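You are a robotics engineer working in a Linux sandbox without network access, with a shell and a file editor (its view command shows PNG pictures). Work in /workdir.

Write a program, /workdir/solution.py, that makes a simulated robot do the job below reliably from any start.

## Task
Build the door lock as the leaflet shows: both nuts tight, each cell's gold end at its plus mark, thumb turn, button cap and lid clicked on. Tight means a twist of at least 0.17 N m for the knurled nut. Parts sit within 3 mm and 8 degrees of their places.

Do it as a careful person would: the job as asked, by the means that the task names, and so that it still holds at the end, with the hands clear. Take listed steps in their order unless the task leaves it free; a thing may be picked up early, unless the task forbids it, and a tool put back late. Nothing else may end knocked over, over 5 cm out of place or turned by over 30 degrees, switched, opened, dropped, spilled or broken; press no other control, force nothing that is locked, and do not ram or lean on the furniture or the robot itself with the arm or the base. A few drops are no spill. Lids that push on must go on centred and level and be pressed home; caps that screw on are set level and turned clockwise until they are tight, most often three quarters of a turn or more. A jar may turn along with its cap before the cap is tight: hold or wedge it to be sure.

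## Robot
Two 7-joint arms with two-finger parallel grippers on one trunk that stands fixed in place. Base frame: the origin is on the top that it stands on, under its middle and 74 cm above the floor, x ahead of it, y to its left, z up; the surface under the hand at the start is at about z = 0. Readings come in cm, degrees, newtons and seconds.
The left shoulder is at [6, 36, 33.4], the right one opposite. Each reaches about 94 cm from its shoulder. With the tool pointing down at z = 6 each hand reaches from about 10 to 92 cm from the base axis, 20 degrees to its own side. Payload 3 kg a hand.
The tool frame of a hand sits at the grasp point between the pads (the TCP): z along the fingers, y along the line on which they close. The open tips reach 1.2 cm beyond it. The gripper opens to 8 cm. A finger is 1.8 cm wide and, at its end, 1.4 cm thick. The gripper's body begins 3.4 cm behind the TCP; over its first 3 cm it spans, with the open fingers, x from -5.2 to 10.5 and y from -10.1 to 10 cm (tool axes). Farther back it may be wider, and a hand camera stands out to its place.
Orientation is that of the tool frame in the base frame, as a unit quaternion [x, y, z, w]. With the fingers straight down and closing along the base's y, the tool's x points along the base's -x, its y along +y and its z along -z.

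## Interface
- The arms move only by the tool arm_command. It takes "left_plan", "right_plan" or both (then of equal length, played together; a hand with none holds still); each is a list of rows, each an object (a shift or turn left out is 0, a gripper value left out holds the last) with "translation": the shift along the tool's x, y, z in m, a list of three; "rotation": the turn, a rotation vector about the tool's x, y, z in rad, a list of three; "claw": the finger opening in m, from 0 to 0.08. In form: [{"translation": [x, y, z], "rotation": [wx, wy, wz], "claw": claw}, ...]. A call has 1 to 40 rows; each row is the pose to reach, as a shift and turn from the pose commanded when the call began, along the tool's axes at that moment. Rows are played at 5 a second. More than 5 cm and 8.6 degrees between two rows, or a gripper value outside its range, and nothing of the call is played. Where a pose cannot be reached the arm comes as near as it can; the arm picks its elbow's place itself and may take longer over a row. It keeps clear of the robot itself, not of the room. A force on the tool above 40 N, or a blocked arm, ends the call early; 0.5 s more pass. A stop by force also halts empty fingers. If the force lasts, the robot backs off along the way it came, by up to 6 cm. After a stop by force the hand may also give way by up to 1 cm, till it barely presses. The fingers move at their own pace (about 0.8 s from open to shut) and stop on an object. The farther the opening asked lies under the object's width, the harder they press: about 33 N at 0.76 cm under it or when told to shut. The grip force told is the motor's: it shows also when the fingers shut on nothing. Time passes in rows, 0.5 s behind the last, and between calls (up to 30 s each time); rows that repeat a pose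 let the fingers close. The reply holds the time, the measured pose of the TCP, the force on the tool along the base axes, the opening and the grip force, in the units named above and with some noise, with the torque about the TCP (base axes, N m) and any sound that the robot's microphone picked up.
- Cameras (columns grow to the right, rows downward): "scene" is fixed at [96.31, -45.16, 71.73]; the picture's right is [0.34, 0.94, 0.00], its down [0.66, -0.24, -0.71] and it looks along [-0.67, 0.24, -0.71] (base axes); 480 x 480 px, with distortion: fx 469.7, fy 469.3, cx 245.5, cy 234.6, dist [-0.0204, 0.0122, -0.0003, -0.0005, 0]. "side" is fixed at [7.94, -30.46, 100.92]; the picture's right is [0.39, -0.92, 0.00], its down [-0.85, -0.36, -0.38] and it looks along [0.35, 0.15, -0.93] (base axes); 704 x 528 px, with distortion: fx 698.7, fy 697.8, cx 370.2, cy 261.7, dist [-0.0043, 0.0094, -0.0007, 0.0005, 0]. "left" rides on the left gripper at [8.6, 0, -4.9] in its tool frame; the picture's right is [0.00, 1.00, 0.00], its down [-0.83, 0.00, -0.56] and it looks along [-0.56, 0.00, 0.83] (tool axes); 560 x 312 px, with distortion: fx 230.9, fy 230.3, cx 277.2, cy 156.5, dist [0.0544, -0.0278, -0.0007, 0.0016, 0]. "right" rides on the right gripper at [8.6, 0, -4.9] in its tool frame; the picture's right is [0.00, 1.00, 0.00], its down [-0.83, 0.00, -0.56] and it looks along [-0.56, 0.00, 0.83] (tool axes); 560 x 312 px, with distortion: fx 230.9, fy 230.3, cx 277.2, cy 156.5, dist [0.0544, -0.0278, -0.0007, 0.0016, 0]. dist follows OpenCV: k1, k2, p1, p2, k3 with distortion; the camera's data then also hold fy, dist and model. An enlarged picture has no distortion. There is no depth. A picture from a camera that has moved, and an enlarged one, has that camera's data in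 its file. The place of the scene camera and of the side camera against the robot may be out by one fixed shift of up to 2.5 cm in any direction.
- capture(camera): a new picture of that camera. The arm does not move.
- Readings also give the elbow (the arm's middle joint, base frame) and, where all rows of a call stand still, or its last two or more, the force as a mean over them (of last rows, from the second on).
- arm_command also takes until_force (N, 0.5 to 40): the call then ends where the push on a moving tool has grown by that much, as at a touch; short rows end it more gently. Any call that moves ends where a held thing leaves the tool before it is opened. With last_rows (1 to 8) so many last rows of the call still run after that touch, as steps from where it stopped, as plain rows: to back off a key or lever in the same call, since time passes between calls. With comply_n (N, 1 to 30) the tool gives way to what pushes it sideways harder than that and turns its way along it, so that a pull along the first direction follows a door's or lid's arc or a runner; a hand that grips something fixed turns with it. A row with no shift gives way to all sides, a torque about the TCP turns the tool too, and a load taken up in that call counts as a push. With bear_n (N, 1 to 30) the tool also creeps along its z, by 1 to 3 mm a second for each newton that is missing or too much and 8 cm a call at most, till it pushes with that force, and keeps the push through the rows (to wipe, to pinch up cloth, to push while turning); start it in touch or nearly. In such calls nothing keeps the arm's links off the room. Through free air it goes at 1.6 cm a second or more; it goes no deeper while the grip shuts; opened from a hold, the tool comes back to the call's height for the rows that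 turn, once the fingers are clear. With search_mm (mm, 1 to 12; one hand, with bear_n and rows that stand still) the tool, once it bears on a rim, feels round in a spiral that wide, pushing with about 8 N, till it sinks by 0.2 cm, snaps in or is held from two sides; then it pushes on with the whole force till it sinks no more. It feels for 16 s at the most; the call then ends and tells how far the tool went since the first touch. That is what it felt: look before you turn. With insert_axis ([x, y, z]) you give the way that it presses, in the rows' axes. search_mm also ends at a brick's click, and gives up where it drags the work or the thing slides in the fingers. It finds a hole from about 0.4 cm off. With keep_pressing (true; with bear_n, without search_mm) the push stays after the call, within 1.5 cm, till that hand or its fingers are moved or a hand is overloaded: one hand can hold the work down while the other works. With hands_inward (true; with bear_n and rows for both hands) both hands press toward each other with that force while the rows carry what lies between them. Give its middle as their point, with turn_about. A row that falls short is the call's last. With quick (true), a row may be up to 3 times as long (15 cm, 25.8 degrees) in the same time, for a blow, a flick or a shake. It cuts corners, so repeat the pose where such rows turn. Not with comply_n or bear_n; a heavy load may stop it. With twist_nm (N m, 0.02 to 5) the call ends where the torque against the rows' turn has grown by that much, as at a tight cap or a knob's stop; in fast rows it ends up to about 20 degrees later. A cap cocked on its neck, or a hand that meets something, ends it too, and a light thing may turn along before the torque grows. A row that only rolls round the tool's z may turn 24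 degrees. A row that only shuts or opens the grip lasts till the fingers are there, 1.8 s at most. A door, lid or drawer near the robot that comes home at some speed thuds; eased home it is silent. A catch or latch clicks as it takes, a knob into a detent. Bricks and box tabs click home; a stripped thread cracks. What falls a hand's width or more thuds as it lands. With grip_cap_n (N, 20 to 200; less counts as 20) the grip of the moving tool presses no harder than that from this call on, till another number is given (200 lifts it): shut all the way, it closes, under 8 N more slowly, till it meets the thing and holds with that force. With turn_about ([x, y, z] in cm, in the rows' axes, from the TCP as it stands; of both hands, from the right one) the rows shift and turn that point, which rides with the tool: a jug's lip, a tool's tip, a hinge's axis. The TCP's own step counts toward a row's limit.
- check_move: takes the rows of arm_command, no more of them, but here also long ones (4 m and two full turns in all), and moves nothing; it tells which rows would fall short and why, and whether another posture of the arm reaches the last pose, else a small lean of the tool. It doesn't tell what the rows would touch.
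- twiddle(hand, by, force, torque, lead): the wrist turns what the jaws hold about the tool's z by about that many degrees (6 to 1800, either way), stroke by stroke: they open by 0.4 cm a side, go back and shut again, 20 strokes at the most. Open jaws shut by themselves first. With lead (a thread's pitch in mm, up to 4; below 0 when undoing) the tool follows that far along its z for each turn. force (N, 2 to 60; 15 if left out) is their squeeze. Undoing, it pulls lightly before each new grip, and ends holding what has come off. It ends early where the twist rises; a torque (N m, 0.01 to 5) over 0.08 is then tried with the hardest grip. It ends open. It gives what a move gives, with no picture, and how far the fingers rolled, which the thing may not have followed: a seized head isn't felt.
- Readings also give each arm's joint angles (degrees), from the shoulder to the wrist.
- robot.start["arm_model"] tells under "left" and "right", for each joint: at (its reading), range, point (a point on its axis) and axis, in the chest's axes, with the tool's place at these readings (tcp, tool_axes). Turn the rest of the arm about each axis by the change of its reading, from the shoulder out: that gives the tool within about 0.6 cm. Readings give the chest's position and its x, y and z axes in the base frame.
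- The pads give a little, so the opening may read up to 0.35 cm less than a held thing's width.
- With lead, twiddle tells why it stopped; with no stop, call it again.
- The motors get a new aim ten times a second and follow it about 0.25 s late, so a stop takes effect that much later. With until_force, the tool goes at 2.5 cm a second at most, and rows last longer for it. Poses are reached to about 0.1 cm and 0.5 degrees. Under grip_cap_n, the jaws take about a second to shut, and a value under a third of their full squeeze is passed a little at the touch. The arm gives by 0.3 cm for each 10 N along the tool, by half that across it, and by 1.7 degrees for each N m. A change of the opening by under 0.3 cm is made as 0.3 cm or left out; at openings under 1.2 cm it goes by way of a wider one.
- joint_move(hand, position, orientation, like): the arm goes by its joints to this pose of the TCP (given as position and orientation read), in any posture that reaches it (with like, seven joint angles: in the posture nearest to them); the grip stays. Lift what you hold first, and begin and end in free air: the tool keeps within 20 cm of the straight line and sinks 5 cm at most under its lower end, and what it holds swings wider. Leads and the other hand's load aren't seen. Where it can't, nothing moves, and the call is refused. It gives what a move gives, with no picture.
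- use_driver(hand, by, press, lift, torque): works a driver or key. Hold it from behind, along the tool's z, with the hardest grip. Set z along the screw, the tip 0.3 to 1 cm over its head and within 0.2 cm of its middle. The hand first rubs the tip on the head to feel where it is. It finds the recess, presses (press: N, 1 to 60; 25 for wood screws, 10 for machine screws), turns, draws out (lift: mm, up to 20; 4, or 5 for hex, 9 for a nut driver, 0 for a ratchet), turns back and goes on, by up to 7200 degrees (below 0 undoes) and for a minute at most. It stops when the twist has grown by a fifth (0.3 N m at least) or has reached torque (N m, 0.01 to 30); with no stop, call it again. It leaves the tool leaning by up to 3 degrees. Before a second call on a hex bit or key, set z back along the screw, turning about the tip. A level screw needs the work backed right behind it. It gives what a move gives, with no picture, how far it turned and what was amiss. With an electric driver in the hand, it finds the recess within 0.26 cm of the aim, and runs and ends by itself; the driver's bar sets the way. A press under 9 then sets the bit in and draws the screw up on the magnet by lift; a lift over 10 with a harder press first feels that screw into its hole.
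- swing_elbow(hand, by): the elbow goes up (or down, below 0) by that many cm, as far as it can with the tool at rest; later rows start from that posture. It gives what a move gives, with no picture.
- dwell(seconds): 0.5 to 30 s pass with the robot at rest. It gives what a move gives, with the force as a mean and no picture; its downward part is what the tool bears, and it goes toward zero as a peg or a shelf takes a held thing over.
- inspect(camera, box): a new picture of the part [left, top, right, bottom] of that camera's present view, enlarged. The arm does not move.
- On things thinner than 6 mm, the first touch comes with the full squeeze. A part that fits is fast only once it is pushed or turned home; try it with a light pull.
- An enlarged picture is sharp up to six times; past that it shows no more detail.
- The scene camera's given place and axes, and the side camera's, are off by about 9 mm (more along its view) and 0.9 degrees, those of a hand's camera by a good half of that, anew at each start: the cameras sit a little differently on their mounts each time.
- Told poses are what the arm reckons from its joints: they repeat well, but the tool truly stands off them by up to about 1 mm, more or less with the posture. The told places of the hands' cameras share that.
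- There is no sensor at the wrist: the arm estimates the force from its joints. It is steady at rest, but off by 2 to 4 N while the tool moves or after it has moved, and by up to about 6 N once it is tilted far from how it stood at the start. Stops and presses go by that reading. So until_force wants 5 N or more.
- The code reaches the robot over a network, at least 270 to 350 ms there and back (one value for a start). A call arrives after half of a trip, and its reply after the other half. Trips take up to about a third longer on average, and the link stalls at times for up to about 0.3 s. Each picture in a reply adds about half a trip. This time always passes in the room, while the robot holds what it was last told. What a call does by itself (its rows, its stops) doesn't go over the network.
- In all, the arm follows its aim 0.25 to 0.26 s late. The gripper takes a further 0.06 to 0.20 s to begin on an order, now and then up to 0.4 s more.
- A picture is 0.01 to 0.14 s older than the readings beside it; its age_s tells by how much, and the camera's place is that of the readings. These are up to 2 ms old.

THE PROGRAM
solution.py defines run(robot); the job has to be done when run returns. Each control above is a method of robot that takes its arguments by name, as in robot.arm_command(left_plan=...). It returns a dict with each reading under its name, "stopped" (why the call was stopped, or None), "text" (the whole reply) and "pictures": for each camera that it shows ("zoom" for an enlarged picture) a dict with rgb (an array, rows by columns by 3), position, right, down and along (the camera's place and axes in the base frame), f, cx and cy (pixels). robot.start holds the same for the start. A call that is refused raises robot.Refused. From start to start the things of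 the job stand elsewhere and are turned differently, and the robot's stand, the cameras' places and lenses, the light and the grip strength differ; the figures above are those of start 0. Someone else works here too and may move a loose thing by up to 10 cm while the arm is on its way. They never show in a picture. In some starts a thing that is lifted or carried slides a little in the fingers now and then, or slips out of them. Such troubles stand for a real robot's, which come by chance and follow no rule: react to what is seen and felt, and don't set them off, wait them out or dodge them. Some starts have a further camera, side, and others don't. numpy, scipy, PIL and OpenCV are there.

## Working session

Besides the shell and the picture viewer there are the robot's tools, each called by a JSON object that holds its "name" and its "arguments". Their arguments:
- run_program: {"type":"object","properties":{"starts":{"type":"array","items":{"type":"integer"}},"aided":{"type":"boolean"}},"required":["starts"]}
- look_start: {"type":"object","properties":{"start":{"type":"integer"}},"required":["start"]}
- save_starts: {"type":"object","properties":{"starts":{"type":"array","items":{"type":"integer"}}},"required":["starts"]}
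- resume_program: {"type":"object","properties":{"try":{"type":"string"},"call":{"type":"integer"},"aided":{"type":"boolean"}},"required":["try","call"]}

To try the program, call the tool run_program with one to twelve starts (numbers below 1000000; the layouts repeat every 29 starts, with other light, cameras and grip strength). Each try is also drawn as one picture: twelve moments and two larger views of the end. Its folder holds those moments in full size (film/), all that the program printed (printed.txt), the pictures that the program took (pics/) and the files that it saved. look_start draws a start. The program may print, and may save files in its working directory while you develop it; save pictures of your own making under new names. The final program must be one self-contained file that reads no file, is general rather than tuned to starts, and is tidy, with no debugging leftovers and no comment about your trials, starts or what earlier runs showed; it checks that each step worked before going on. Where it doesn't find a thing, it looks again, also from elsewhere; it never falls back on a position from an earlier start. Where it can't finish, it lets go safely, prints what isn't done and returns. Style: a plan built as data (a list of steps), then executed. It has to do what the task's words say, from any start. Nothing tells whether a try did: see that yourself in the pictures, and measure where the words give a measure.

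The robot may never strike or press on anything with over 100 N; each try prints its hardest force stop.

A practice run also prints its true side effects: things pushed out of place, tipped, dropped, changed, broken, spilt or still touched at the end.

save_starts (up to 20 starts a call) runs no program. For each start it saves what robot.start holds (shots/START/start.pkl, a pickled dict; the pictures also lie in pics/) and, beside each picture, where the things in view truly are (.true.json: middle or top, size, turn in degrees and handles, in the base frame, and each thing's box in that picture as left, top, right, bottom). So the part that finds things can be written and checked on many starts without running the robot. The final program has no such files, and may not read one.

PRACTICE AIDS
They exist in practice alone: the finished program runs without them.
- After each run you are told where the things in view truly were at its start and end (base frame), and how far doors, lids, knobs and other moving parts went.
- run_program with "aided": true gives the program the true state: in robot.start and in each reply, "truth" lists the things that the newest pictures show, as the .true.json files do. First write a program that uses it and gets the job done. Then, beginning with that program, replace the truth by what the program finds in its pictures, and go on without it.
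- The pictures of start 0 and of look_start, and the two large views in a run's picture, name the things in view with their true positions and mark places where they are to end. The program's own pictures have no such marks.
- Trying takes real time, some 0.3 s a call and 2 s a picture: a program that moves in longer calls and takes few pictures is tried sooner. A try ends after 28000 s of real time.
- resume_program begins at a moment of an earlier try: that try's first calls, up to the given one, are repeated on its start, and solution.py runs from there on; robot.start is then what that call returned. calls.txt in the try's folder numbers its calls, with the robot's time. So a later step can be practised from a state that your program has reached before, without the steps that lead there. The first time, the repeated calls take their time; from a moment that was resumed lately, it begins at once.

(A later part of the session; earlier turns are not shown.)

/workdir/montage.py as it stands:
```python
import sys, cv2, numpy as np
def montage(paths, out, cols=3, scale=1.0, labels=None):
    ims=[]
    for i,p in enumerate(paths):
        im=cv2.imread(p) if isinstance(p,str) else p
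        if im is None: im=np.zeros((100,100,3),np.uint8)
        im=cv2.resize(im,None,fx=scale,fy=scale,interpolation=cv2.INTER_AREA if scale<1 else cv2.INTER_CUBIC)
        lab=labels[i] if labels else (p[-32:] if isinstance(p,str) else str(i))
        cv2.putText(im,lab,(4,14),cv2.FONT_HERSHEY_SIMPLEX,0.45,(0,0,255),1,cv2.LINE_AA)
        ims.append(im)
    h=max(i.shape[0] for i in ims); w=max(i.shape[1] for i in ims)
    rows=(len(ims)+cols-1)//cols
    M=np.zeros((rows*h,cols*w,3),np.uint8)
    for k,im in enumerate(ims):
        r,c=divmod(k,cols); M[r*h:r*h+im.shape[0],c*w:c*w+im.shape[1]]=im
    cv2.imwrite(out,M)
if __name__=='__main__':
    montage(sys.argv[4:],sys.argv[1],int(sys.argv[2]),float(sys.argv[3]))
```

View /workdir/view/c.png

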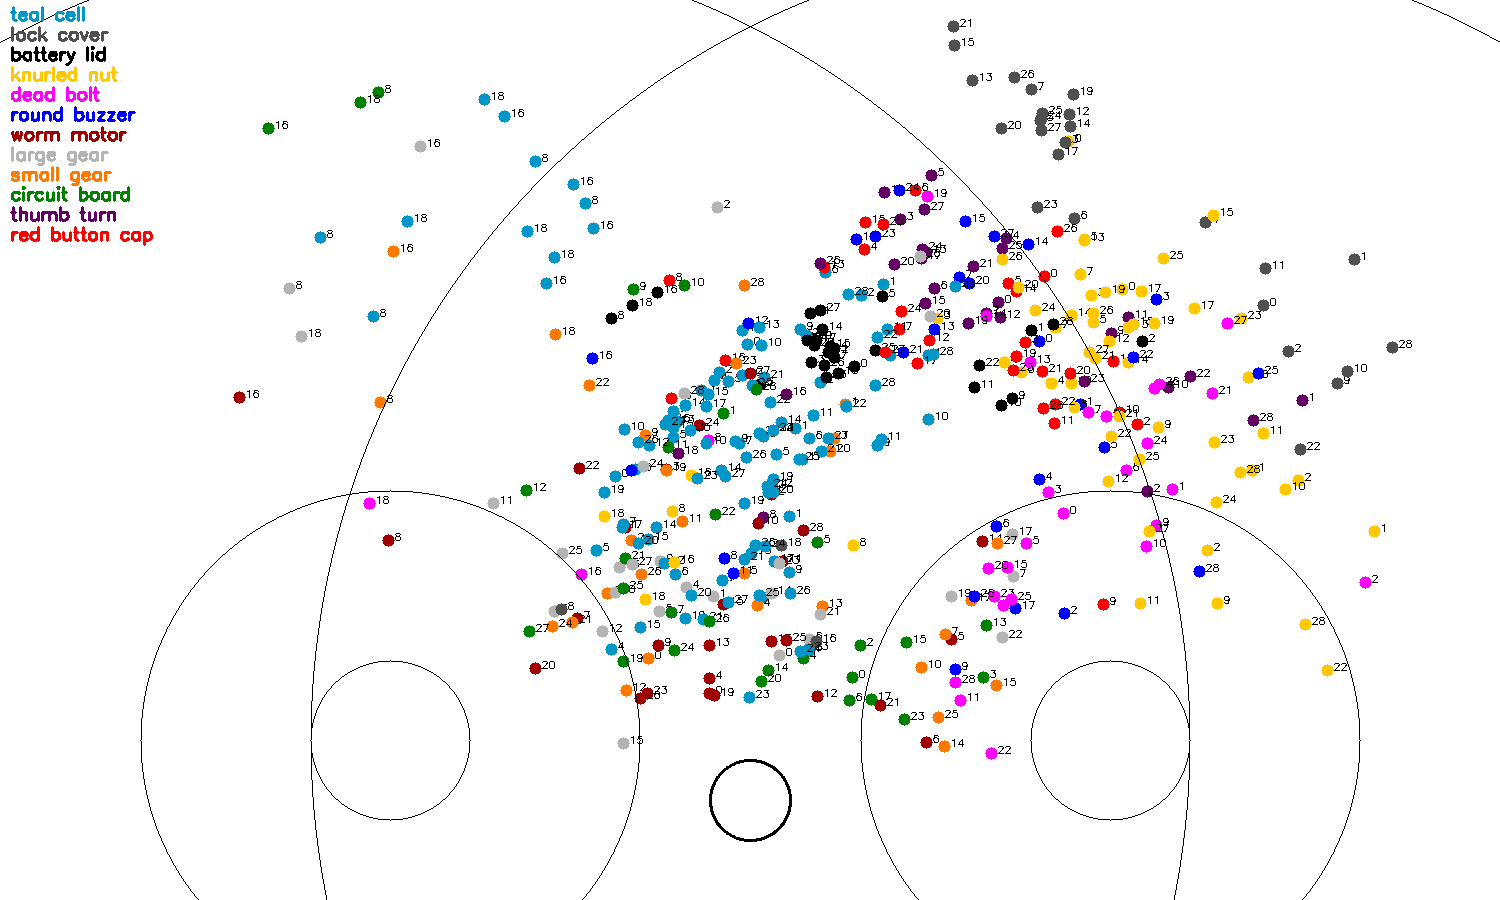

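```bash
cd /workdir; cat > xlib.py <<'EOF'
import numpy as np, pickle
from scipy.spatial.transform import Rotation as Rot
def pose(r,h): return np.array(r[h+'_position']), Rot.from_quat(r[h+'_orientation'])
def down(yaw,tilt=0): return Rot.from_euler('z',yaw,degrees=True)*Rot.from_quat([0,1,0,0])*Rot.from_euler('y',tilt,degrees=True)
class A:
    def __init__(s,robot): s.robot=robot; s.r=robot.start; s.log=[]
    def rows(s,h,ways,step=4,astep=8):
        p0,R0=pose(s.r,h); rows=[]; pa,Ra=p0,R0
        for p,R in ways:
            p=np.array(p,float); w=(Ra.inv()*R).as_rotvec()
            n=int(max(1,np.ceil(np.linalg.norm(p-pa)/step),np.ceil(np.degrees(np.linalg.norm(w))/astep)))
            for k in range(1,n+1):
                pk=pa+(p-pa)*k/n; Rk=Ra*Rot.from_rotvec(w*k/n)
                rows.append(dict(translation=list(R0.inv().apply(pk-p0)/100),rotation=list((R0.inv()*Rk).as_rotvec())))
            pa,Ra=p,R
        return rows
    def go(s,h,p,R,claw=None,**kw):
        rows=s.rows(h,[(p,R)])
        if claw is not None:
            for x in rows: x['claw']=claw/100
        s.r=s.robot.arm_command(**{h+'_plan':rows},**kw)
        print(h,'go',np.round(p,1),'->',s.r[h+'_position'],s.r[h+'_joint angles'],s.r['stopped'],extra(s.r))
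        return s.r
    def shot(s,cam,box=None,tag=''):
        if box is None: r=s.robot.capture(camera=cam); p=r['pictures'][cam]
        else: r=s.robot.inspect(camera=cam,box=[int(b) for b in box]); p=r['pictures']['zoom']
        s.log.append(dict(cam=cam,box=box,tag=tag,pic=p,read={k:v for k,v in s.r.items() if k not in('pictures','arm_model')}))
        return p
    def save(s,name='log.pkl'): pickle.dump(s.log,open(name,'wb'))
def extra(r): return ' | '.join(l for l in r['text'].split('\n') if not l.startswith(('t:','left_','right_','chest','left joints','right joints')))
EOF
cat xlib.py > solution.py; cat >> solution.py <<'EOF'
def run(robot):
    a=A(robot)
    def chk(h,p,yaw,tilt=0):
        rows=a.rows(h,[([p[0],p[1],25],down(yaw,tilt)),(p,down(yaw,tilt))],step=30,astep=60)
        r=robot.check_move(**{h+'_plan':rows})
        print(h,p,yaw,len(rows),'>>',r['text'].replace('\n',' | '))
        return r
    r=chk('right',[30,-10,1.4],0); print({k:v for k,v in r.items() if k not in('text','truth')})
    for p in ([4.7,-24.1,1.4],[18.7,-31.4,1.4],[10.5,3.6,1.4],[19.7,-46.7,1.4],[20,-24,1.4]):
        for h in('left','right'):
            for yaw in (0,90,-90,170):
                chk(h,p,yaw)
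    a.go('right',[45,-30,40],down(0))
    a.go('right',[45,-30,40],down(0,50))
    a.shot('right')
    a.go('right',[45,-30,40],down(0,100))
    a.shot('right')
    a.go('right',[45,-30,40],down(-35,100))
    a.shot('right')
    a.shot('scene'); a.shot('side')
    a.save()
EOF
```

```text
(no output)
```

{"name": "run_program", "arguments": {"starts": [1]}}

```text
start 1: the program ran to its end; ended at 26 s after 50 calls; force stops 0; side effects: none; picture: runs/005_start1/film.png
truly, at the start (base frame, cm): dead bolt middle [31.1, -42.2, 0.7], turned -89.0 degrees; round buzzer middle [39.6, -33.0, 0.7], turned 2.0 degrees; worm motor middle [27.3, 12.5, 0.9], turned 42.0 degrees; large gear middle [20.4, 3.7, 0.8], turned 124.0 degrees; small gear middle [39.6, -9.5, 0.8], turned 177.0 degrees; circuit board middle [38.7, 2.7, 0.8], turned 80.0 degrees; lock cover middle [54.1, -60.4, 2.3], turned 11.0 degrees; teal cell middle [28.4, -3.9, 0.7], turned 77.0 degrees; teal cell middle [37.2, -4.5, 0.7], turned -136.0 degrees; teal cell middle [51.6, -13.3, 0.7], turned 99.0 degrees; teal cell middle [44.5, -17.8, 1.2], turned -90.0 degrees; knurled nut middle [33.0, -50.2, 0.7], turned 138.0 degrees; knurled nut middle [26.9, -62.4, 0.7], turned 78.0 degrees; thumb turn middle [40.0, -55.2, 1.1], turned -4.0 degrees; red button cap middle [43.9, -36.3, 0.6], turned 168.0 degrees; battery lid middle [47.0, -28.1, 1.6], turned -129.0 degrees
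truly, at the end (base frame, cm): dead bolt middle [31.1, -42.2, 0.7], turned -89.0 degrees; round buzzer middle [39.6, -33.0, 0.7], turned 2.0 degrees; worm motor middle [27.3, 12.5, 0.9], turned 42.0 degrees; large gear middle [20.4, 3.7, 0.8], turned 124.0 degrees; small gear middle [39.6, -9.5, 0.8], turned 177.0 degrees; circuit board middle [38.7, 2.7, 0.8], turned 80.0 degrees; lock cover middle [54.1, -60.4, 2.3], turned 11.0 degrees; teal cell middle [28.4, -3.9, 0.7], turned 77.0 degrees; teal cell middle [37.2, -4.5, 0.7], turned -136.0 degrees; teal cell middle [51.6, -13.3, 0.7], turned 99.0 degrees; teal cell middle [44.5, -17.8, 1.2], turned -90.0 degrees; knurled nut middle [33.0, -50.2, 0.7], turned 138.0 degrees; knurled nut middle [26.9, -62.4, 0.7], turned 78.0 degrees; thumb turn middle [40.0, -55.2, 1.1], turned -4.0 degrees; red button cap middle [43.9, -36.3, 0.6], turned 168.0 degrees; battery lid middle [47.0, -28.1, 1.6], turned -129.0 degrees
he arm reaches the last pose)
right [19.7, -46.7, 1.4] -90 3 >> right hand would fall short: row 2, 3 (row 2: joint 2, 4 at its end (1 is at the shoulder); short by 4.6 cm and 16.0 degrees; no clear posture reaches the last pose from here; it does with the tool turned by [0.0, 15.0, 0.0] degrees about the base axes)
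right [19.7, -46.7, 1.4] 170 4 >> right hand would fall short: row 3, 4 (row 3: joint 2, 4 at its end (1 is at the shoulder); short by 4.4 cm and 27.0 degrees; another posture of the arm reaches the last pose)
left [20, -24, 1.4] 0 3 >> left hand would fall short: row 2, 3 (row 2: the arm would meet the other arm; short by 4.7 cm and 0.0 degrees; another posture of the arm reaches the last pose)
left [20, -24, 1.4] 90 3 >> left hand would fall short: row 2, 3 (row 2: the arm would meet the robot's body; short by 5.7 cm and 13.0 degrees; another posture of the arm reaches the last pose)
left [20, -24, 1.4] -90 3 >> left hand would fall short: row 2, 3 (row 2: the arm would meet the other arm; short by 5.4 cm and 13.0 degrees; another posture of the arm reaches the last pose)
left [20, -24, 1.4] 170 4 >> left hand would fall short: row 2, 3, 4 (row 2: the arm would meet the robot's body; short by 4.7 cm and 20.0 degrees; another posture of the arm reaches the last pose)
right [20, -24, 1.4] 0 3 >> right hand would fall short: row 2, 3 (row 2: the arm would meet the robot's body; short by 11.1 cm and 0.0 degrees; another posture of the arm reaches the last pose)
right [20, -24, 1.4] 90 3 >> right hand would fall short: row 2, 3 (row 2: the arm would meet the robot's body; short by 10.3 cm and 24.0 degrees; another posture of the arm reaches the last pose)
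right [20, -24, 1.4] -90 3 >> right hand would fall short: row 2, 3 (row 2: joint 2, 4 at its end (1 is at the shoulder); short by 9.7 cm and 23.0 degrees; another posture of the arm reaches the last pose)
right [20, -24, 1.4] 170 4 >> right hand would fall short: row 3, 4 (row 3: joint 2, 4 at its end (1 is at the shoulder); short by 9.7 cm and 42.0 degrees; another posture of the arm reaches the last pose)
right go [ 45 -30  40] -> [44.88, -29.97, 40.02] [-10.0, -31.0, 16.0, 137.8, 8.4, 72.3, 1.2] None 
right go [ 45 -30  40] -> [45.12, -30.05, 40.07] [-10.7, 4.3, 17.0, 104.2, 4.7, 121.2, 7.4] None 
right go [ 45 -30  40] -> [45.06, -30.02, 39.91] [-7.5, 31.9, 13.5, 88.1, 14.8, 159.5, 20.3] None 
right go [ 45 -30  40] -> [44.94, -29.9, 40.04] [-11.8, 21.3, 0.9, 105.7, 45.1, 145.6, 35.2] None
```

```bash
cd /workdir; R=runs/005_start1; ls $R $R/pics | tr '\n' ' '; head -36 $R/printed.txt | sed -e 's/hand would fall short//; s/(1 is at the shoulder)//; s/of the arm reaches the last pose/ok/; s/reaches the last pose from here//; s/degrees about the base axes//' | cut -c1-260; python3 montage.py view/a.png 3 1.1 $(ls $R/pics/0[1-9]*png $R/pics/00[1-9]*png 2>/dev/null)
```

```text
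runs/005_start1: calls.txt film film.png log.pkl pics printed.txt solution.py  runs/005_start1/pics: 000_left.json 000_left.png 000_right.json 000_right.png 000_scene.json 000_scene.png 000_side.json 000_side.png 047_right.json 047_right.png 050_right.json 050_right.png 052_right.json 052_right.png 053_scene.json 053_scene.png 054_side.json 054_side.png right [30, -10, 1.4] 0 3 >> every row is in reach
{'stopped': None, 'every row is in reach': '', 'pictures': {}}
left [4.7, -24.1, 1.4] 0 3 >> left : row 2, 3 (row 2: the arm would meet the other arm; short by 14.1 cm and 0.0 degrees; no clear posture )
left [4.7, -24.1, 1.4] 90 3 >> left : row 2, 3 (row 2: the arm would meet the other arm; short by 19.1 cm and 32.0 degrees; no clear posture )
left [4.7, -24.1, 1.4] -90 3 >> left : row 2, 3 (row 2: the arm would meet the other arm; short by 19.5 cm and 33.0 degrees; no clear posture )
left [4.7, -24.1, 1.4] 170 4 >> left : row 2, 3, 4 (row 2: the arm would meet the robot's body; short by 8.3 cm and 26.0 degrees; no clear posture )
right [4.7, -24.1, 1.4] 0 3 >> right : row 1, 2, 3 (row 1: the arm would meet the robot's body; short by 3.9 cm and 0.0 degrees; no clear posture )
right [4.7, -24.1, 1.4] 90 3 >> right : row 1, 2, 3 (row 1: the arm would meet the robot's body; short by 1.4 cm and 2.0 degrees; no clear posture )
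right [4.7, -24.1, 1.4] -90 3 >> right : row 1, 2, 3 (row 1: joint 2, 4 at its end ; short by 1.2 cm and 2.0 degrees; no clear posture )
right [4.7, -24.1, 1.4] 170 4 >> right : row 2, 3, 4 (row 2: the arm would meet the robot's body; short by 10.8 cm and 36.0 degrees; no clear posture )
left [18.7, -31.4, 1.4] 0 3 >> left : row 2, 3 (row 2: the arm would meet the other arm; short by 9.7 cm and 0.0 degrees; no clear posture )
left [18.7, -31.4, 1.4] 90 3 >> left : row 2, 3 (row 2: the arm would meet the robot's body; short by 8.3 cm and 17.0 degrees; no clear posture )
left [18.7, -31.4, 1.4] -90 3 >> left : row 2, 3 (row 2: the arm would meet the other arm; short by 8.8 cm and 18.0 degrees; no clear posture )
left [18.7, -31.4, 1.4] 170 4 >> left : row 2, 3, 4 (row 2: the arm would meet the robot's body; short by 6.3 cm and 24.0 degrees; no clear posture ; it does with the tool turned by [-17.0, 25.0, 0.0] )
right [18.7, -31.4, 1.4] 0 3 >> right : row 2, 3 (row 2: the arm would meet the robot's body; short by 13.0 cm and 0.0 degrees; no clear posture )
right [18.7, -31.4, 1.4] 90 3 >> right : row 2, 3 (row 2: joint 2, 4 at its end ; short by 10.5 cm and 27.0 degrees; no clear posture )
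right [18.7, -31.4, 1.4] -90 3 >> right : row 2, 3 (row 2: the arm would meet the robot's body; short by 13.0 cm and 34.0 degrees; no clear posture )
right [18.7, -31.4, 1.4] 170 4 >> right : row 2, 3, 4 (row 2: the arm would meet the robot's body; short by 0.4 cm and 2.0 degrees; no clear posture ; it does with the tool turned by [-17.0, 25.0, 0.0] )
left [10.5, 3.6, 1.4] 0 3 >> left : row 3 (row 3: the arm would meet the robot's body; short by 3.1 cm and 0.0 degrees; no clear posture ; it does with the tool turned by [-15.0, 0.0, 0.0] )
left [10.5, 3.6, 1.4] 90 3 >> left : row 2, 3 (row 2: the arm would meet the robot's body; short by 1.8 cm and 4.0 degrees; no clear posture ; it does with the tool turned by [-11.0, 11.0, 0.0] )
left [10.5, 3.6, 1.4] -90 3 >> left : row 3 (row 3: the arm would meet the robot's body; short by 5.5 cm and 0.0 degrees; no clear posture ; it does with the tool turned by [-11.0, 11.0, 0.0] )
left [10.5, 3.6, 1.4] 170 4 >> left : row 2, 3, 4 (row 2: the arm would meet the robot's body; short by 2.1 cm and 8.0 degrees; another posture ok)
right [10.5, 3.6, 1.4] 0 4 >> right : row 4 (row 4: the arm would meet the robot's body; short by 3.1 cm and 0.0 degrees; no clear posture ; it does with the tool turned by [-15.0, 0.0, 0.0] )
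right [10.5, 3.6, 1.4] 90 4 >> right : row 4 (row 4: the arm would meet the robot's body; short by 5.6 cm and 0.0 degrees; no clear posture ; it does with the tool turned by [-11.0, 11.0, 0.0] )
right [10.5, 3.6, 1.4] -90 4 >> right : row 3, 4 (row 3: the arm would meet the robot's body; short by 5.4 cm and 7.0 degrees; no clear posture ; it does with the tool turned by [-11.0, 11.0, 0.0] )
right [10.5, 3.6, 1.4] 170 4 >> every row is in reach
left [19.7, -46.7, 1.4] 0 3 >> left : row 2, 3 (row 2: the arm would meet the other arm; short by 21.3 cm and 0.0 degrees; no clear posture )
left [19.7, -46.7, 1.4] 90 3 >> left : row 2, 3 (row 2: the arm would meet the other arm; short by 21.5 cm and 36.0 degrees; no clear posture )
left [19.7, -46.7, 1.4] -90 3 >> left : row 2, 3 (row 2: the arm would meet the other arm; short by 21.3 cm and 36.0 degrees; no clear posture )
left [19.7, -46.7, 1.4] 170 4 >> left : row 2, 3, 4 (row 2: joint 7 at its end ; short by 8.5 cm and 27.0 degrees; no clear posture )
right [19.7, -46.7, 1.4] 0 2 >> right : row 1, 2 (row 1: joint 2, 4 at its end ; short by 4.5 cm and 0.0 degrees; another posture ok)
right [19.7, -46.7, 1.4] 90 3 >> right : row 2, 3 (row 2: the arm would meet the robot's body; short by 5.6 cm and 19.0 degrees; another posture ok)
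right [19.7, -46.7, 1.4] -90 3 >> right : row 2, 3 (row 2: joint 2, 4 at its end ; short by 4.6 cm and 16.0 degrees; no clear posture ; it does with the tool turned by [0.0, 15.0, 0.0] )
right [19.7, -46.7, 1.4] 170 4 >> right : row 3, 4 (row 3: joint 2, 4 at its end ; short by 4.4 cm and 27.0 degrees; another posture ok)
left [20, -24, 1.4] 0 3 >> left : row 2, 3 (row 2: the arm would meet the other arm; short by 4.7 cm and 0.0 degrees; another posture ok)
left [20, -24, 1.4] 90 3 >> left : row 2, 3 (row 2: the arm would meet the robot's body; short by 5.7 cm and 13.0 degrees; another posture ok)
```

View /workdir/view/a.png

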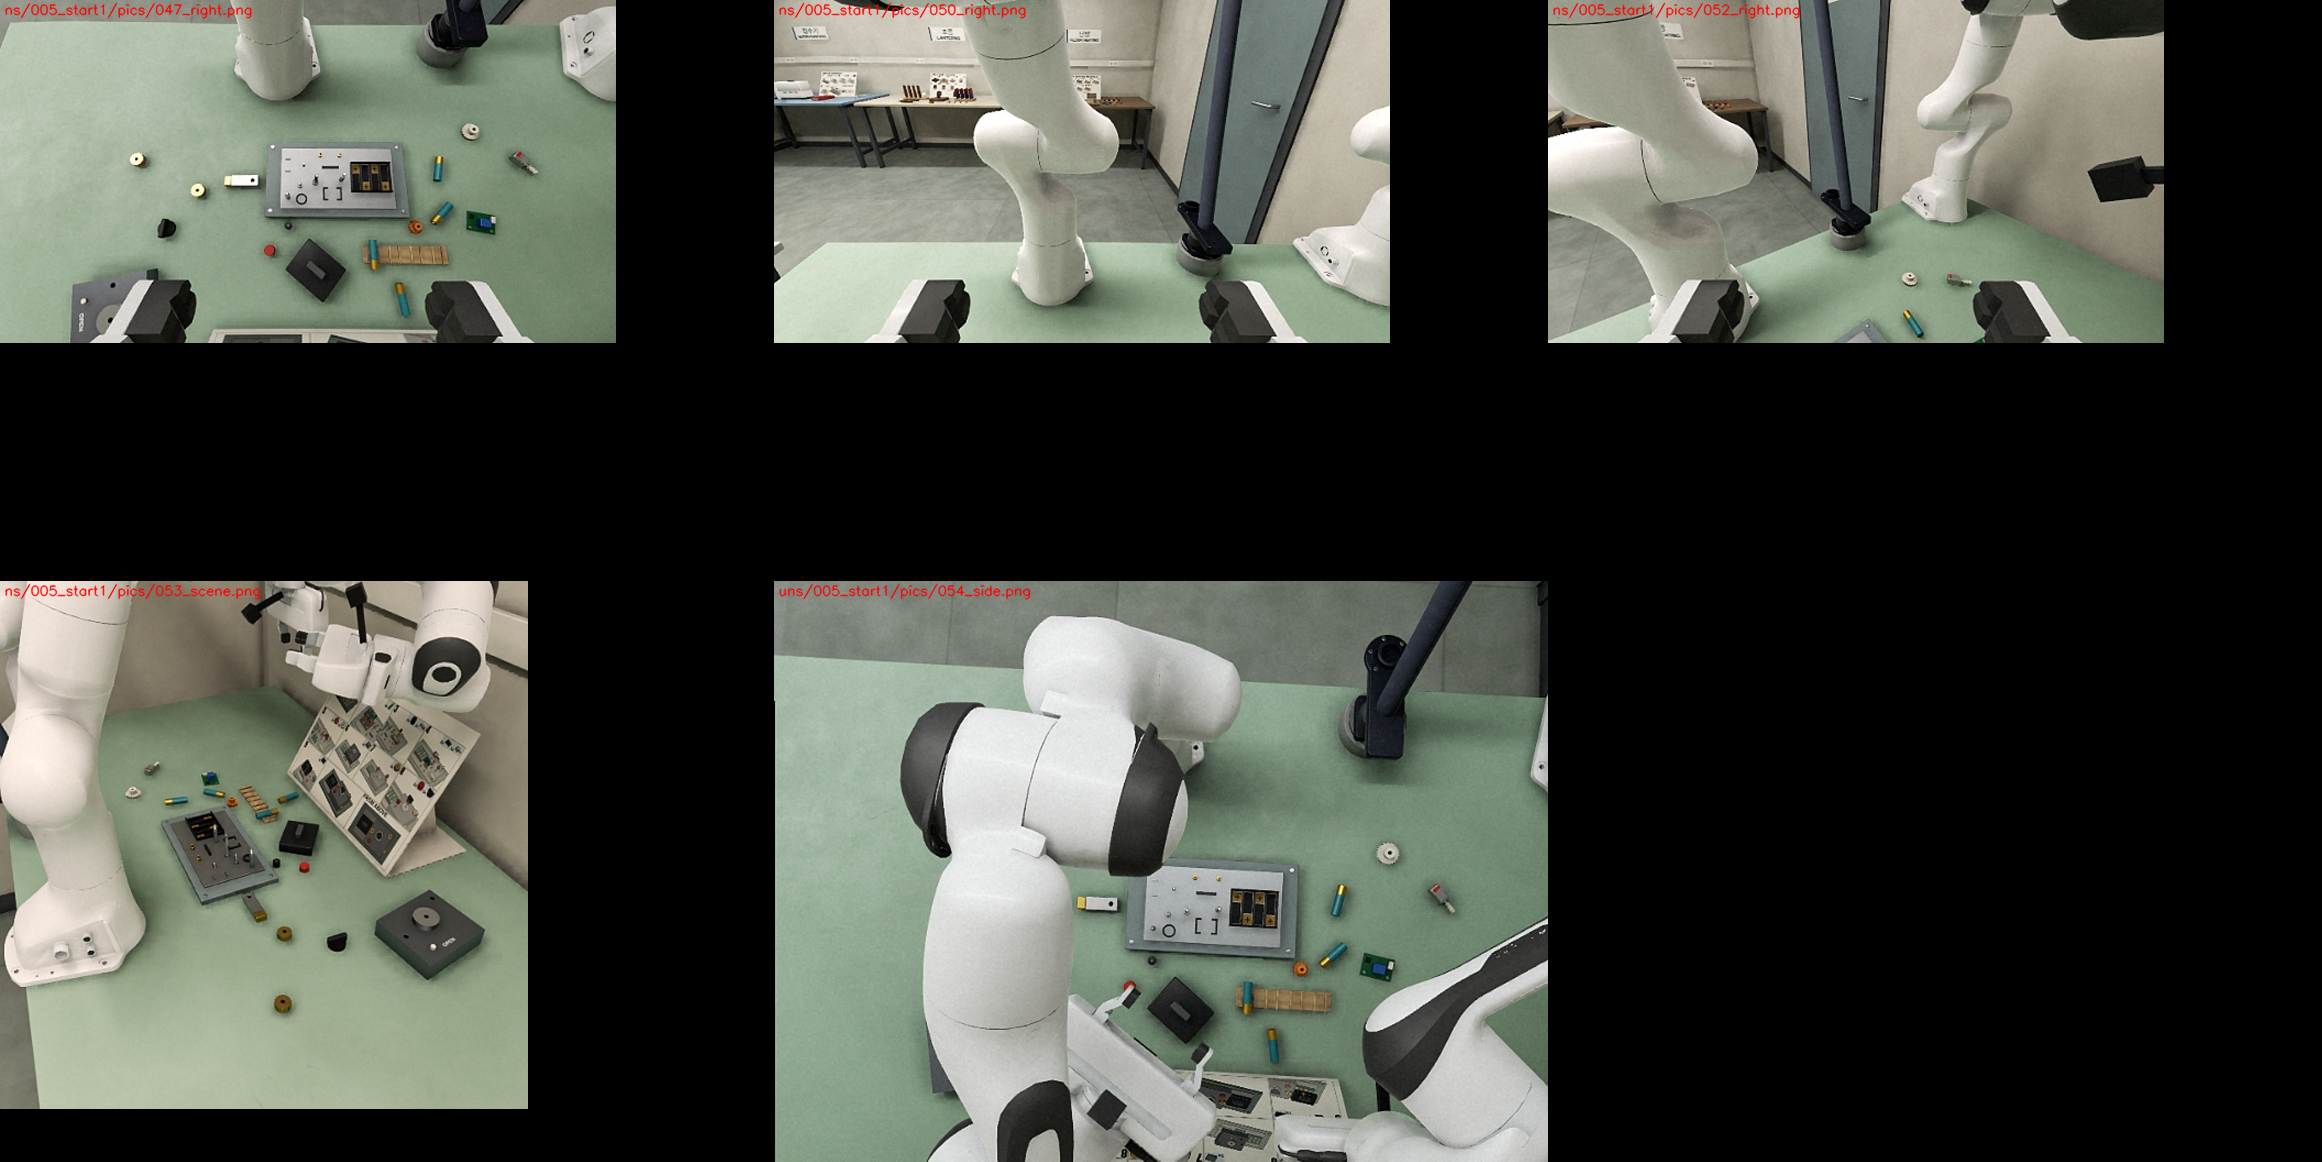

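```bash
cd /workdir; cat >> xlib.py <<'EOF'
CAMP=np.array([8.6,0,-4.9]); CAMA=np.array([-0.56,0,0.83])/np.hypot(.56,.83)
def aim(target,yaw,tilt,dist):
    R=down(yaw,tilt); return np.array(target)-R.apply(CAMA)*dist-R.apply(CAMP),R
def proj(pic,P):
    d=np.array(P)-pic['position']; z=d@pic['along']
    return np.array([pic['cx']+pic['f']*(d@pic['right'])/z,pic['cy']+pic['f']*(d@pic['down'])/z])
def zoom_at(a,h,full,P,k):
    u,v=proj(full,P); w,hh=280/k,156/k
    u=np.clip(u,w,560-w); v=np.clip(v,hh,312-hh)
    return [u-w,v-hh,u+w,v+hh]
EOF
cat xlib.py > solution.py; cat >> solution.py <<'EOF'
def run(robot):
    a=A(robot); h='right'
    a.go('left',[38,30,45],down(0))
    C=np.array([31.0,-23.5,1.3])
    def tiles(tag,xs,ys,k):
        full=a.shot(h,tag=tag)
        for dx in xs:
            for dy in ys:
                a.shot(h,zoom_at(a,h,full,C+[dx,dy,0],k),tag)
    a.go(h,[45,-35,28],down(0))
    a.go(h,*aim(C,0,34,22)); tiles('plate',(-4.5,0,4.5),(-7,7),3)
    a.go(h,*aim(C,0,0,24)); tiles('plate',(-4,4),(-7,7),3)
    a.go(h,*aim(C,90,0,24)); tiles('plate',(0,),(-9,0,9),2.6)
    a.go(h,*aim(C+[0,0,0],170,0,24)); tiles('plate',(-4,4),(-7,7),3)
    a.go(h,[40,-20,22],down(60))
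    a.go(h,*aim(C,-90,0,24)); tiles('plate',(0,),(-9,0,9),2.6)
    a.go(h,[42,-25,22],down(0))
    a.go(h,*aim(C+[0,0,2],0,-20,26)); tiles('plate',(0,),(-8,0,8),3.5)
    parts={'bolt':([31.1,-42.2,.7],3.5),'buzzer':([39.6,-33,.7],6),'lid':([47,-28.1,1.6],2),'cap':([43.9,-36.3,.6],6),'nut':([33,-50.2,.7],6),'turn':([40,-55.2,1.1],5),'cover':([54.1,-60.4,2.3],1.5),
      'small':([39.6,-9.5,.8],6),'cell':([37.2,-4.5,.7],3.5),'rack':([44.5,-12,.7],2),'board':([38.7,2.7,.8],3.5),'motor':([27.3,12.5,.9],3.5),'large':([20.4,3.7,.8],5)}
    for n,(P,k) in parts.items():
        for yaw,tilt,d in ((0,34,18),(0,0,20),(90,0,20),(-60,0,20)):
            if n in('lid','rack') and tilt: d=24
            a.go(h,*aim(P,yaw,tilt,d))
            full=a.shot(h,tag=n); a.shot(h,zoom_at(a,h,full,P,k),n)
    a.save()
EOF
```

```text
(no output)
```

{"name": "run_program", "arguments": {"starts": [1]}}

```text
start 1: the program ran to its end; ended at 195 s after 195 calls; force stops 0; side effects: none; picture: runs/006_start1/film.png
truly, at the start (base frame, cm): dead bolt middle [31.1, -42.2, 0.7], turned -89.0 degrees; round buzzer middle [39.6, -33.0, 0.7], turned 2.0 degrees; worm motor middle [27.3, 12.5, 0.9], turned 42.0 degrees; large gear middle [20.4, 3.7, 0.8], turned 124.0 degrees; small gear middle [39.6, -9.5, 0.8], turned 177.0 degrees; circuit board middle [38.7, 2.7, 0.8], turned 80.0 degrees; lock cover middle [54.1, -60.4, 2.3], turned 11.0 degrees; teal cell middle [28.4, -3.9, 0.7], turned 77.0 degrees; teal cell middle [37.2, -4.5, 0.7], turned -136.0 degrees; teal cell middle [51.6, -13.3, 0.7], turned 99.0 degrees; teal cell middle [44.5, -17.8, 1.2], turned -90.0 degrees; knurled nut middle [33.0, -50.2, 0.7], turned 138.0 degrees; knurled nut middle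 [26.9, -62.4, 0.7], turned 78.0 degrees; thumb turn middle [40.0, -55.2, 1.1], turned -4.0 degrees; red button cap middle [43.9, -36.3, 0.6], turned 168.0 degrees; battery lid middle [47.0, -28.1, 1.6], turned -129.0 degrees
truly, at the end (base frame, cm): dead bolt middle [31.1, -42.2, 0.7], turned -89.0 degrees; round buzzer middle [39.6, -33.0, 0.7], turned 2.0 degrees; worm motor middle [27.3, 12.5, 0.9], turned 42.0 degrees; large gear middle [20.4, 3.7, 0.8], turned 124.0 degrees; small gear middle [39.6, -9.5, 0.8], turned 177.0 degrees; circuit board middle [38.7, 2.7, 0.8], turned 80.0 degrees; lock cover middle [54.1, -60.4, 2.3], turned 11.0 degrees; teal cell middle [28.4, -3.9, 0.7], turned 77.0 degrees; teal cell middle [37.2, -4.5, 0.7], turned -136.0 degrees; teal cell middle [51.6, -13.3, 0.7], turned 99.0 degrees; teal cell middle [44.5, -17.8, 1.2], turned -90.0 degrees; knurled nut middle [33.0, -50.2, 0.7], turned 138.0 degrees; knurled nut middle [26.9, -62.4, 0.7], turned 78.0 degrees; thumb turn middle [40.0, -55.2, 1.1], turned -4.0 degrees; red button cap middle [43.9, -36.3, 0.6], turned 168.0 degrees; battery lid middle [47.0, -28.1, 1.6], turned -129.0 degrees
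ght hand out of reach, approached as far as the arm can: row 1 (row 1: the arm would meet the robot's body; short by 2.6 cm and 7.0 degrees)
right go [41.6 -4.5  9.8] -> [31.65, -26.43, 18.48] [-34.6, -94.7, 77.6, 173.7, 81.3, 91.0, -28.0] None right hand out of reach, approached as far as the arm can: row 1 (row 1: the arm would meet the robot's body; short by 3.7 cm and 6.0 degrees)
right go [34.6 -4.5 12.4] -> [32.75, -18.16, 16.13] [-31.2, -76.8, 82.0, 164.6, 79.7, 75.8, -15.8] None right hand out of reach, approached as far as the arm can: row 3 (row 3: the arm would meet the robot's body; short by 2.9 cm and 1.0 degrees)
right go [37.2 -7.1 12.4] -> [37.14, -7.13, 12.38] [-45.8, -57.7, 95.3, 145.4, 74.1, 60.7, -95.7] None 
right go [35.9 -2.3 12.4] -> [35.96, -2.24, 12.4] [-45.0, -57.7, 97.2, 140.5, 73.0, 61.4, 61.3] None 
right go [ 48.9 -12.   15.8] -> [48.91, -12.0, 15.95] [-97.6, -46.6, 112.6, 110.6, 46.2, 93.4, -7.3] None 
right go [ 41.9 -12.   12.4] -> [41.87, -12.04, 12.27] [-58.3, -43.5, 98.8, 145.2, 64.5, 48.9, -9.9] None 
right go [ 44.5 -14.6  12.4] -> [44.52, -14.48, 12.44] [-69.8, -27.8, 104.9, 145.4, 47.7, 37.2, -94.5] None 
right go [43.2 -9.8 12.4] -> [43.25, -9.79, 12.3] [-59.7, -53.6, 98.7, 140.0, 70.3, 58.1, 49.0] None 
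right go [43.1  2.7  9.9] -> [43.09, 2.68, 9.95] [-92.2, -51.0, 123.0, 104.8, 56.2, 88.8, 5.9] None 
right go [36.1  2.7 12.5] -> [36.12, 2.68, 12.55] [-51.1, -44.3, 105.4, 134.6, 60.8, 50.6, 11.6] None 
right go [38.7  0.1 12.5] -> [38.61, 0.19, 12.46] [-62.8, -29.5, 114.2, 137.0, 45.2, 39.3, -74.1] None 
right go [37.4  4.9 12.5] -> [37.49, 4.86, 12.42] [-52.8, -53.5, 104.3, 128.8, 66.1, 58.2, 70.8] None 
right go [31.7 12.5 10. ] -> [31.66, 12.52, 10.01] [-79.1, -47.8, 125.6, 107.2, 61.6, 84.8, 17.1] None 
right go [24.7 12.5 12.6] -> [24.69, 12.51, 12.64] [-40.8, -42.4, 110.4, 129.5, 56.5, 49.0, 31.7] None 
right go [27.3  9.9 12.6] -> [27.35, 9.99, 12.52] [-52.8, -28.3, 120.2, 133.5, 40.4, 39.2, -53.1] None 
right go [26.  14.7 12.6] -> [25.91, 14.66, 12.55] [-45.3, -44.5, 112.6, 124.5, 56.3, 50.9, 92.1] None 
right go [24.8  3.7  9.9] -> [24.82, 3.73, 10.1] [-70.5, -29.5, 125.4, 131.7, 55.3, 70.1, 15.2] None 
right go [17.8  3.7 12.5] -> [17.87, 3.71, 12.35] [-20.8, -19.0, 100.8, 151.5, 38.2, 30.5, 46.6] None 
right go [20.4  1.1 12.5] -> [20.38, 1.19, 12.53] [-12.5, -2.3, 82.5, 156.5, 6.1, 24.0, -26.0] None 
right go [19.1  5.9 12.5] -> [19.1, 5.9, 12.45] [135.1, 10.7, -59.2, 148.6, 20.2, 27.4, 118.2] None
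```

```bash
cd /workdir; R=runs/006_start1; cut -c1-170 $R/printed.txt | head -42 | sed 's/right hand out of reach, approached as far as the arm can//'; python3 -c "
import pickle,cv2
from montage import montage
L=pickle.load(open('$R/log.pkl','rb'))
idx=[i for i,l in enumerate(L) if l['tag']=='plate']
montage([L[i]['pic']['rgb'][...,::-1].copy() for i in idx],'view/a.png',5,0.7,[str(i) for i in idx])
idx=[i for i,l in enumerate(L) if l['tag']!='plate' and l['box'] is not None]
montage([L[i]['pic']['rgb'][:,100:460,::-1].copy() for i in idx],'view/b.png',8,0.68,[str(i) for i in idx])
"
```

```text
left go [38 30 45] -> [38.06, 29.96, 45.01] [22.9, -43.2, -8.8, 139.6, -6.0, 83.3, 17.2] None 
right go [ 45 -35  28] -> [44.94, -34.97, 28.04] [-11.7, -24.6, 13.2, 151.5, 6.7, 52.7, -3.6] None 
right go [ 35.4 -23.5  14.4] -> [35.38, -23.44, 14.45] [-4.5, 0.5, 22.4, 148.2, 11.0, 64.5, 9.8] None 
right go [ 26.2 -23.5  16.3] -> [28.63, -23.49, 15.8] [-4.0, -34.2, 40.3, 173.7, 35.4, 48.0, 2.5] None : row 4 (r
right go [ 31.  -28.3  16.3] -> [31.02, -28.35, 16.24] [-35.5, -71.4, 74.1, 173.8, 72.1, 73.2, -119.7] None 
right go [ 35.7 -24.3  16.3] -> [35.81, -24.35, 16.33] [-42.2, -57.0, 76.4, 163.9, 67.1, 62.3, -194.5] None 
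right go [ 40 -20  22] -> [39.98, -20.08, 22.01] [-47.5, -62.8, 72.9, 152.7, 62.5, 73.3, -79.7] None 
right go [ 31.  -18.7  16.3] -> [31.01, -18.65, 16.3] [-29.4, -75.9, 79.8, 165.8, 76.5, 78.5, 74.7] None 
right go [ 42 -25  22] -> [42.05, -25.0, 21.94] [-52.4, -52.1, 70.7, 153.0, 55.7, 65.3, -24.4] None 
right go [ 19.7 -23.5  16.9] -> [31.52, -24.22, 19.56] [-29.1, -99.0, 77.7, 173.7, 82.3, 91.5, -22.3] None : row 
right go [ 35.5 -42.2   9.8] -> [31.81, -25.44, 18.83] [-33.6, -94.5, 77.2, 172.8, 80.8, 90.4, -26.2] None : row 
right go [ 28.5 -42.2  12.4] -> [31.65, -26.45, 18.48] [-34.6, -94.7, 77.6, 173.7, 81.3, 91.0, -28.0] None : row 
right go [ 31.1 -44.8  12.4] -> [31.65, -26.43, 18.48] [-34.6, -94.7, 77.6, 173.7, 81.3, 91.0, -28.0] None : row 
right go [ 29.8 -40.   12.4] -> [31.65, -26.43, 18.48] [-34.6, -94.7, 77.6, 173.7, 81.3, 91.0, -28.0] None : row 
right go [ 44.  -33.    9.8] -> [31.65, -26.43, 18.48] [-34.6, -94.7, 77.6, 173.7, 81.3, 91.0, -28.0] None : row 
right go [ 37.  -33.   12.4] -> [31.65, -26.43, 18.48] [-34.6, -94.7, 77.6, 173.7, 81.3, 91.0, -28.0] None : row 
right go [ 39.6 -35.6  12.4] -> [31.65, -26.43, 18.48] [-34.6, -94.7, 77.6, 173.7, 81.3, 91.0, -28.0] None : row 
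right go [ 38.3 -30.8  12.4] -> [31.65, -26.43, 18.48] [-34.6, -94.7, 77.6, 173.7, 81.3, 91.0, -28.0] None : row 
right go [ 51.4 -28.1  16.7] -> [31.65, -26.43, 18.48] [-34.6, -94.7, 77.6, 173.7, 81.3, 91.0, -28.0] None : row 
right go [ 44.4 -28.1  13.3] -> [31.65, -26.43, 18.48] [-34.6, -94.7, 77.6, 173.7, 81.3, 91.0, -28.0] None : row 
right go [ 47.  -30.7  13.3] -> [31.65, -26.43, 18.48] [-34.6, -94.7, 77.6, 173.7, 81.3, 91.0, -28.0] None : row 
right go [ 45.7 -25.9  13.3] -> [31.65, -26.43, 18.48] [-34.6, -94.7, 77.6, 173.7, 81.3, 91.0, -28.0] None : row 
right go [ 48.3 -36.3   9.7] -> [31.65, -26.43, 18.48] [-34.6, -94.7, 77.6, 173.7, 81.3, 91.0, -28.0] None : row 
right go [ 41.3 -36.3  12.3] -> [31.65, -26.43, 18.48] [-34.6, -94.7, 77.6, 173.7, 81.3, 91.0, -28.0] None : row 
right go [ 43.9 -38.9  12.3] -> [31.65, -26.43, 18.48] [-34.6, -94.7, 77.6, 173.7, 81.3, 91.0, -28.0] None : row 
right go [ 42.6 -34.1  12.3] -> [31.65, -26.43, 18.48] [-34.6, -94.7, 77.6, 173.7, 81.3, 91.0, -28.0] None : row 
right go [ 37.4 -50.2   9.8] -> [31.65, -26.43, 18.48] [-34.6, -94.7, 77.6, 173.7, 81.3, 91.0, -28.0] None : row 
right go [ 30.4 -50.2  12.4] -> [31.65, -26.43, 18.48] [-34.6, -94.7, 77.6, 173.7, 81.3, 91.0, -28.0] None : row 
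right go [ 33.  -52.8  12.4] -> [31.65, -26.43, 18.48] [-34.6, -94.7, 77.6, 173.7, 81.3, 91.0, -28.0] None : row 
right go [ 31.7 -48.   12.4] -> [31.65, -26.43, 18.48] [-34.6, -94.7, 77.6, 173.7, 81.3, 91.0, -28.0] None : row 
right go [ 44.4 -55.2  10.2] -> [31.65, -26.43, 18.48] [-34.6, -94.7, 77.6, 173.7, 81.3, 91.0, -28.0] None : row 
right go [ 37.4 -55.2  12.8] -> [31.65, -26.43, 18.48] [-34.6, -94.7, 77.6, 173.7, 81.3, 91.0, -28.0] None : row 
right go [ 40.  -57.8  12.8] -> [31.65, -26.43, 18.48] [-34.6, -94.7, 77.6, 173.7, 81.3, 91.0, -28.0] None : row 
right go [ 38.7 -53.   12.8] -> [31.65, -26.43, 18.48] [-34.6, -94.7, 77.6, 173.7, 81.3, 91.0, -28.0] None : row 
right go [ 58.5 -60.4  11.4] -> [31.65, -26.43, 18.48] [-34.6, -94.7, 77.6, 173.7, 81.3, 91.0, -28.0] None : row 
right go [ 51.5 -60.4  14. ] -> [31.65, -26.43, 18.48] [-34.6, -94.7, 77.6, 173.7, 81.3, 91.0, -28.0] None : row 
right go [ 54.1 -63.   14. ] -> [31.65, -26.43, 18.48] [-34.6, -94.7, 77.6, 173.7, 81.3, 91.0, -28.0] None : row 
right go [ 52.8 -58.2  14. ] -> [31.65, -26.43, 18.48] [-34.6, -94.7, 77.6, 173.7, 81.3, 91.0, -28.0] None : row 
right go [44.  -9.5  9.9] -> [31.65, -26.43, 18.48] [-34.6, -94.7, 77.6, 173.7, 81.3, 91.0, -28.0] None : row 1 (
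right go [37.  -9.5 12.5] -> [31.65, -26.43, 18.48] [-34.6, -94.7, 77.6, 173.7, 81.3, 91.0, -28.0] None : row 1 (
right go [ 39.6 -12.1  12.5] -> [31.65, -26.43, 18.48] [-34.6, -94.7, 77.6, 173.7, 81.3, 91.0, -28.0] None : row 
right go [38.3 -7.3 12.5] -> [31.65, -26.43, 18.48] [-34.6, -94.7, 77.6, 173.7, 81.3, 91.0, -28.0] None : row 1 (
```

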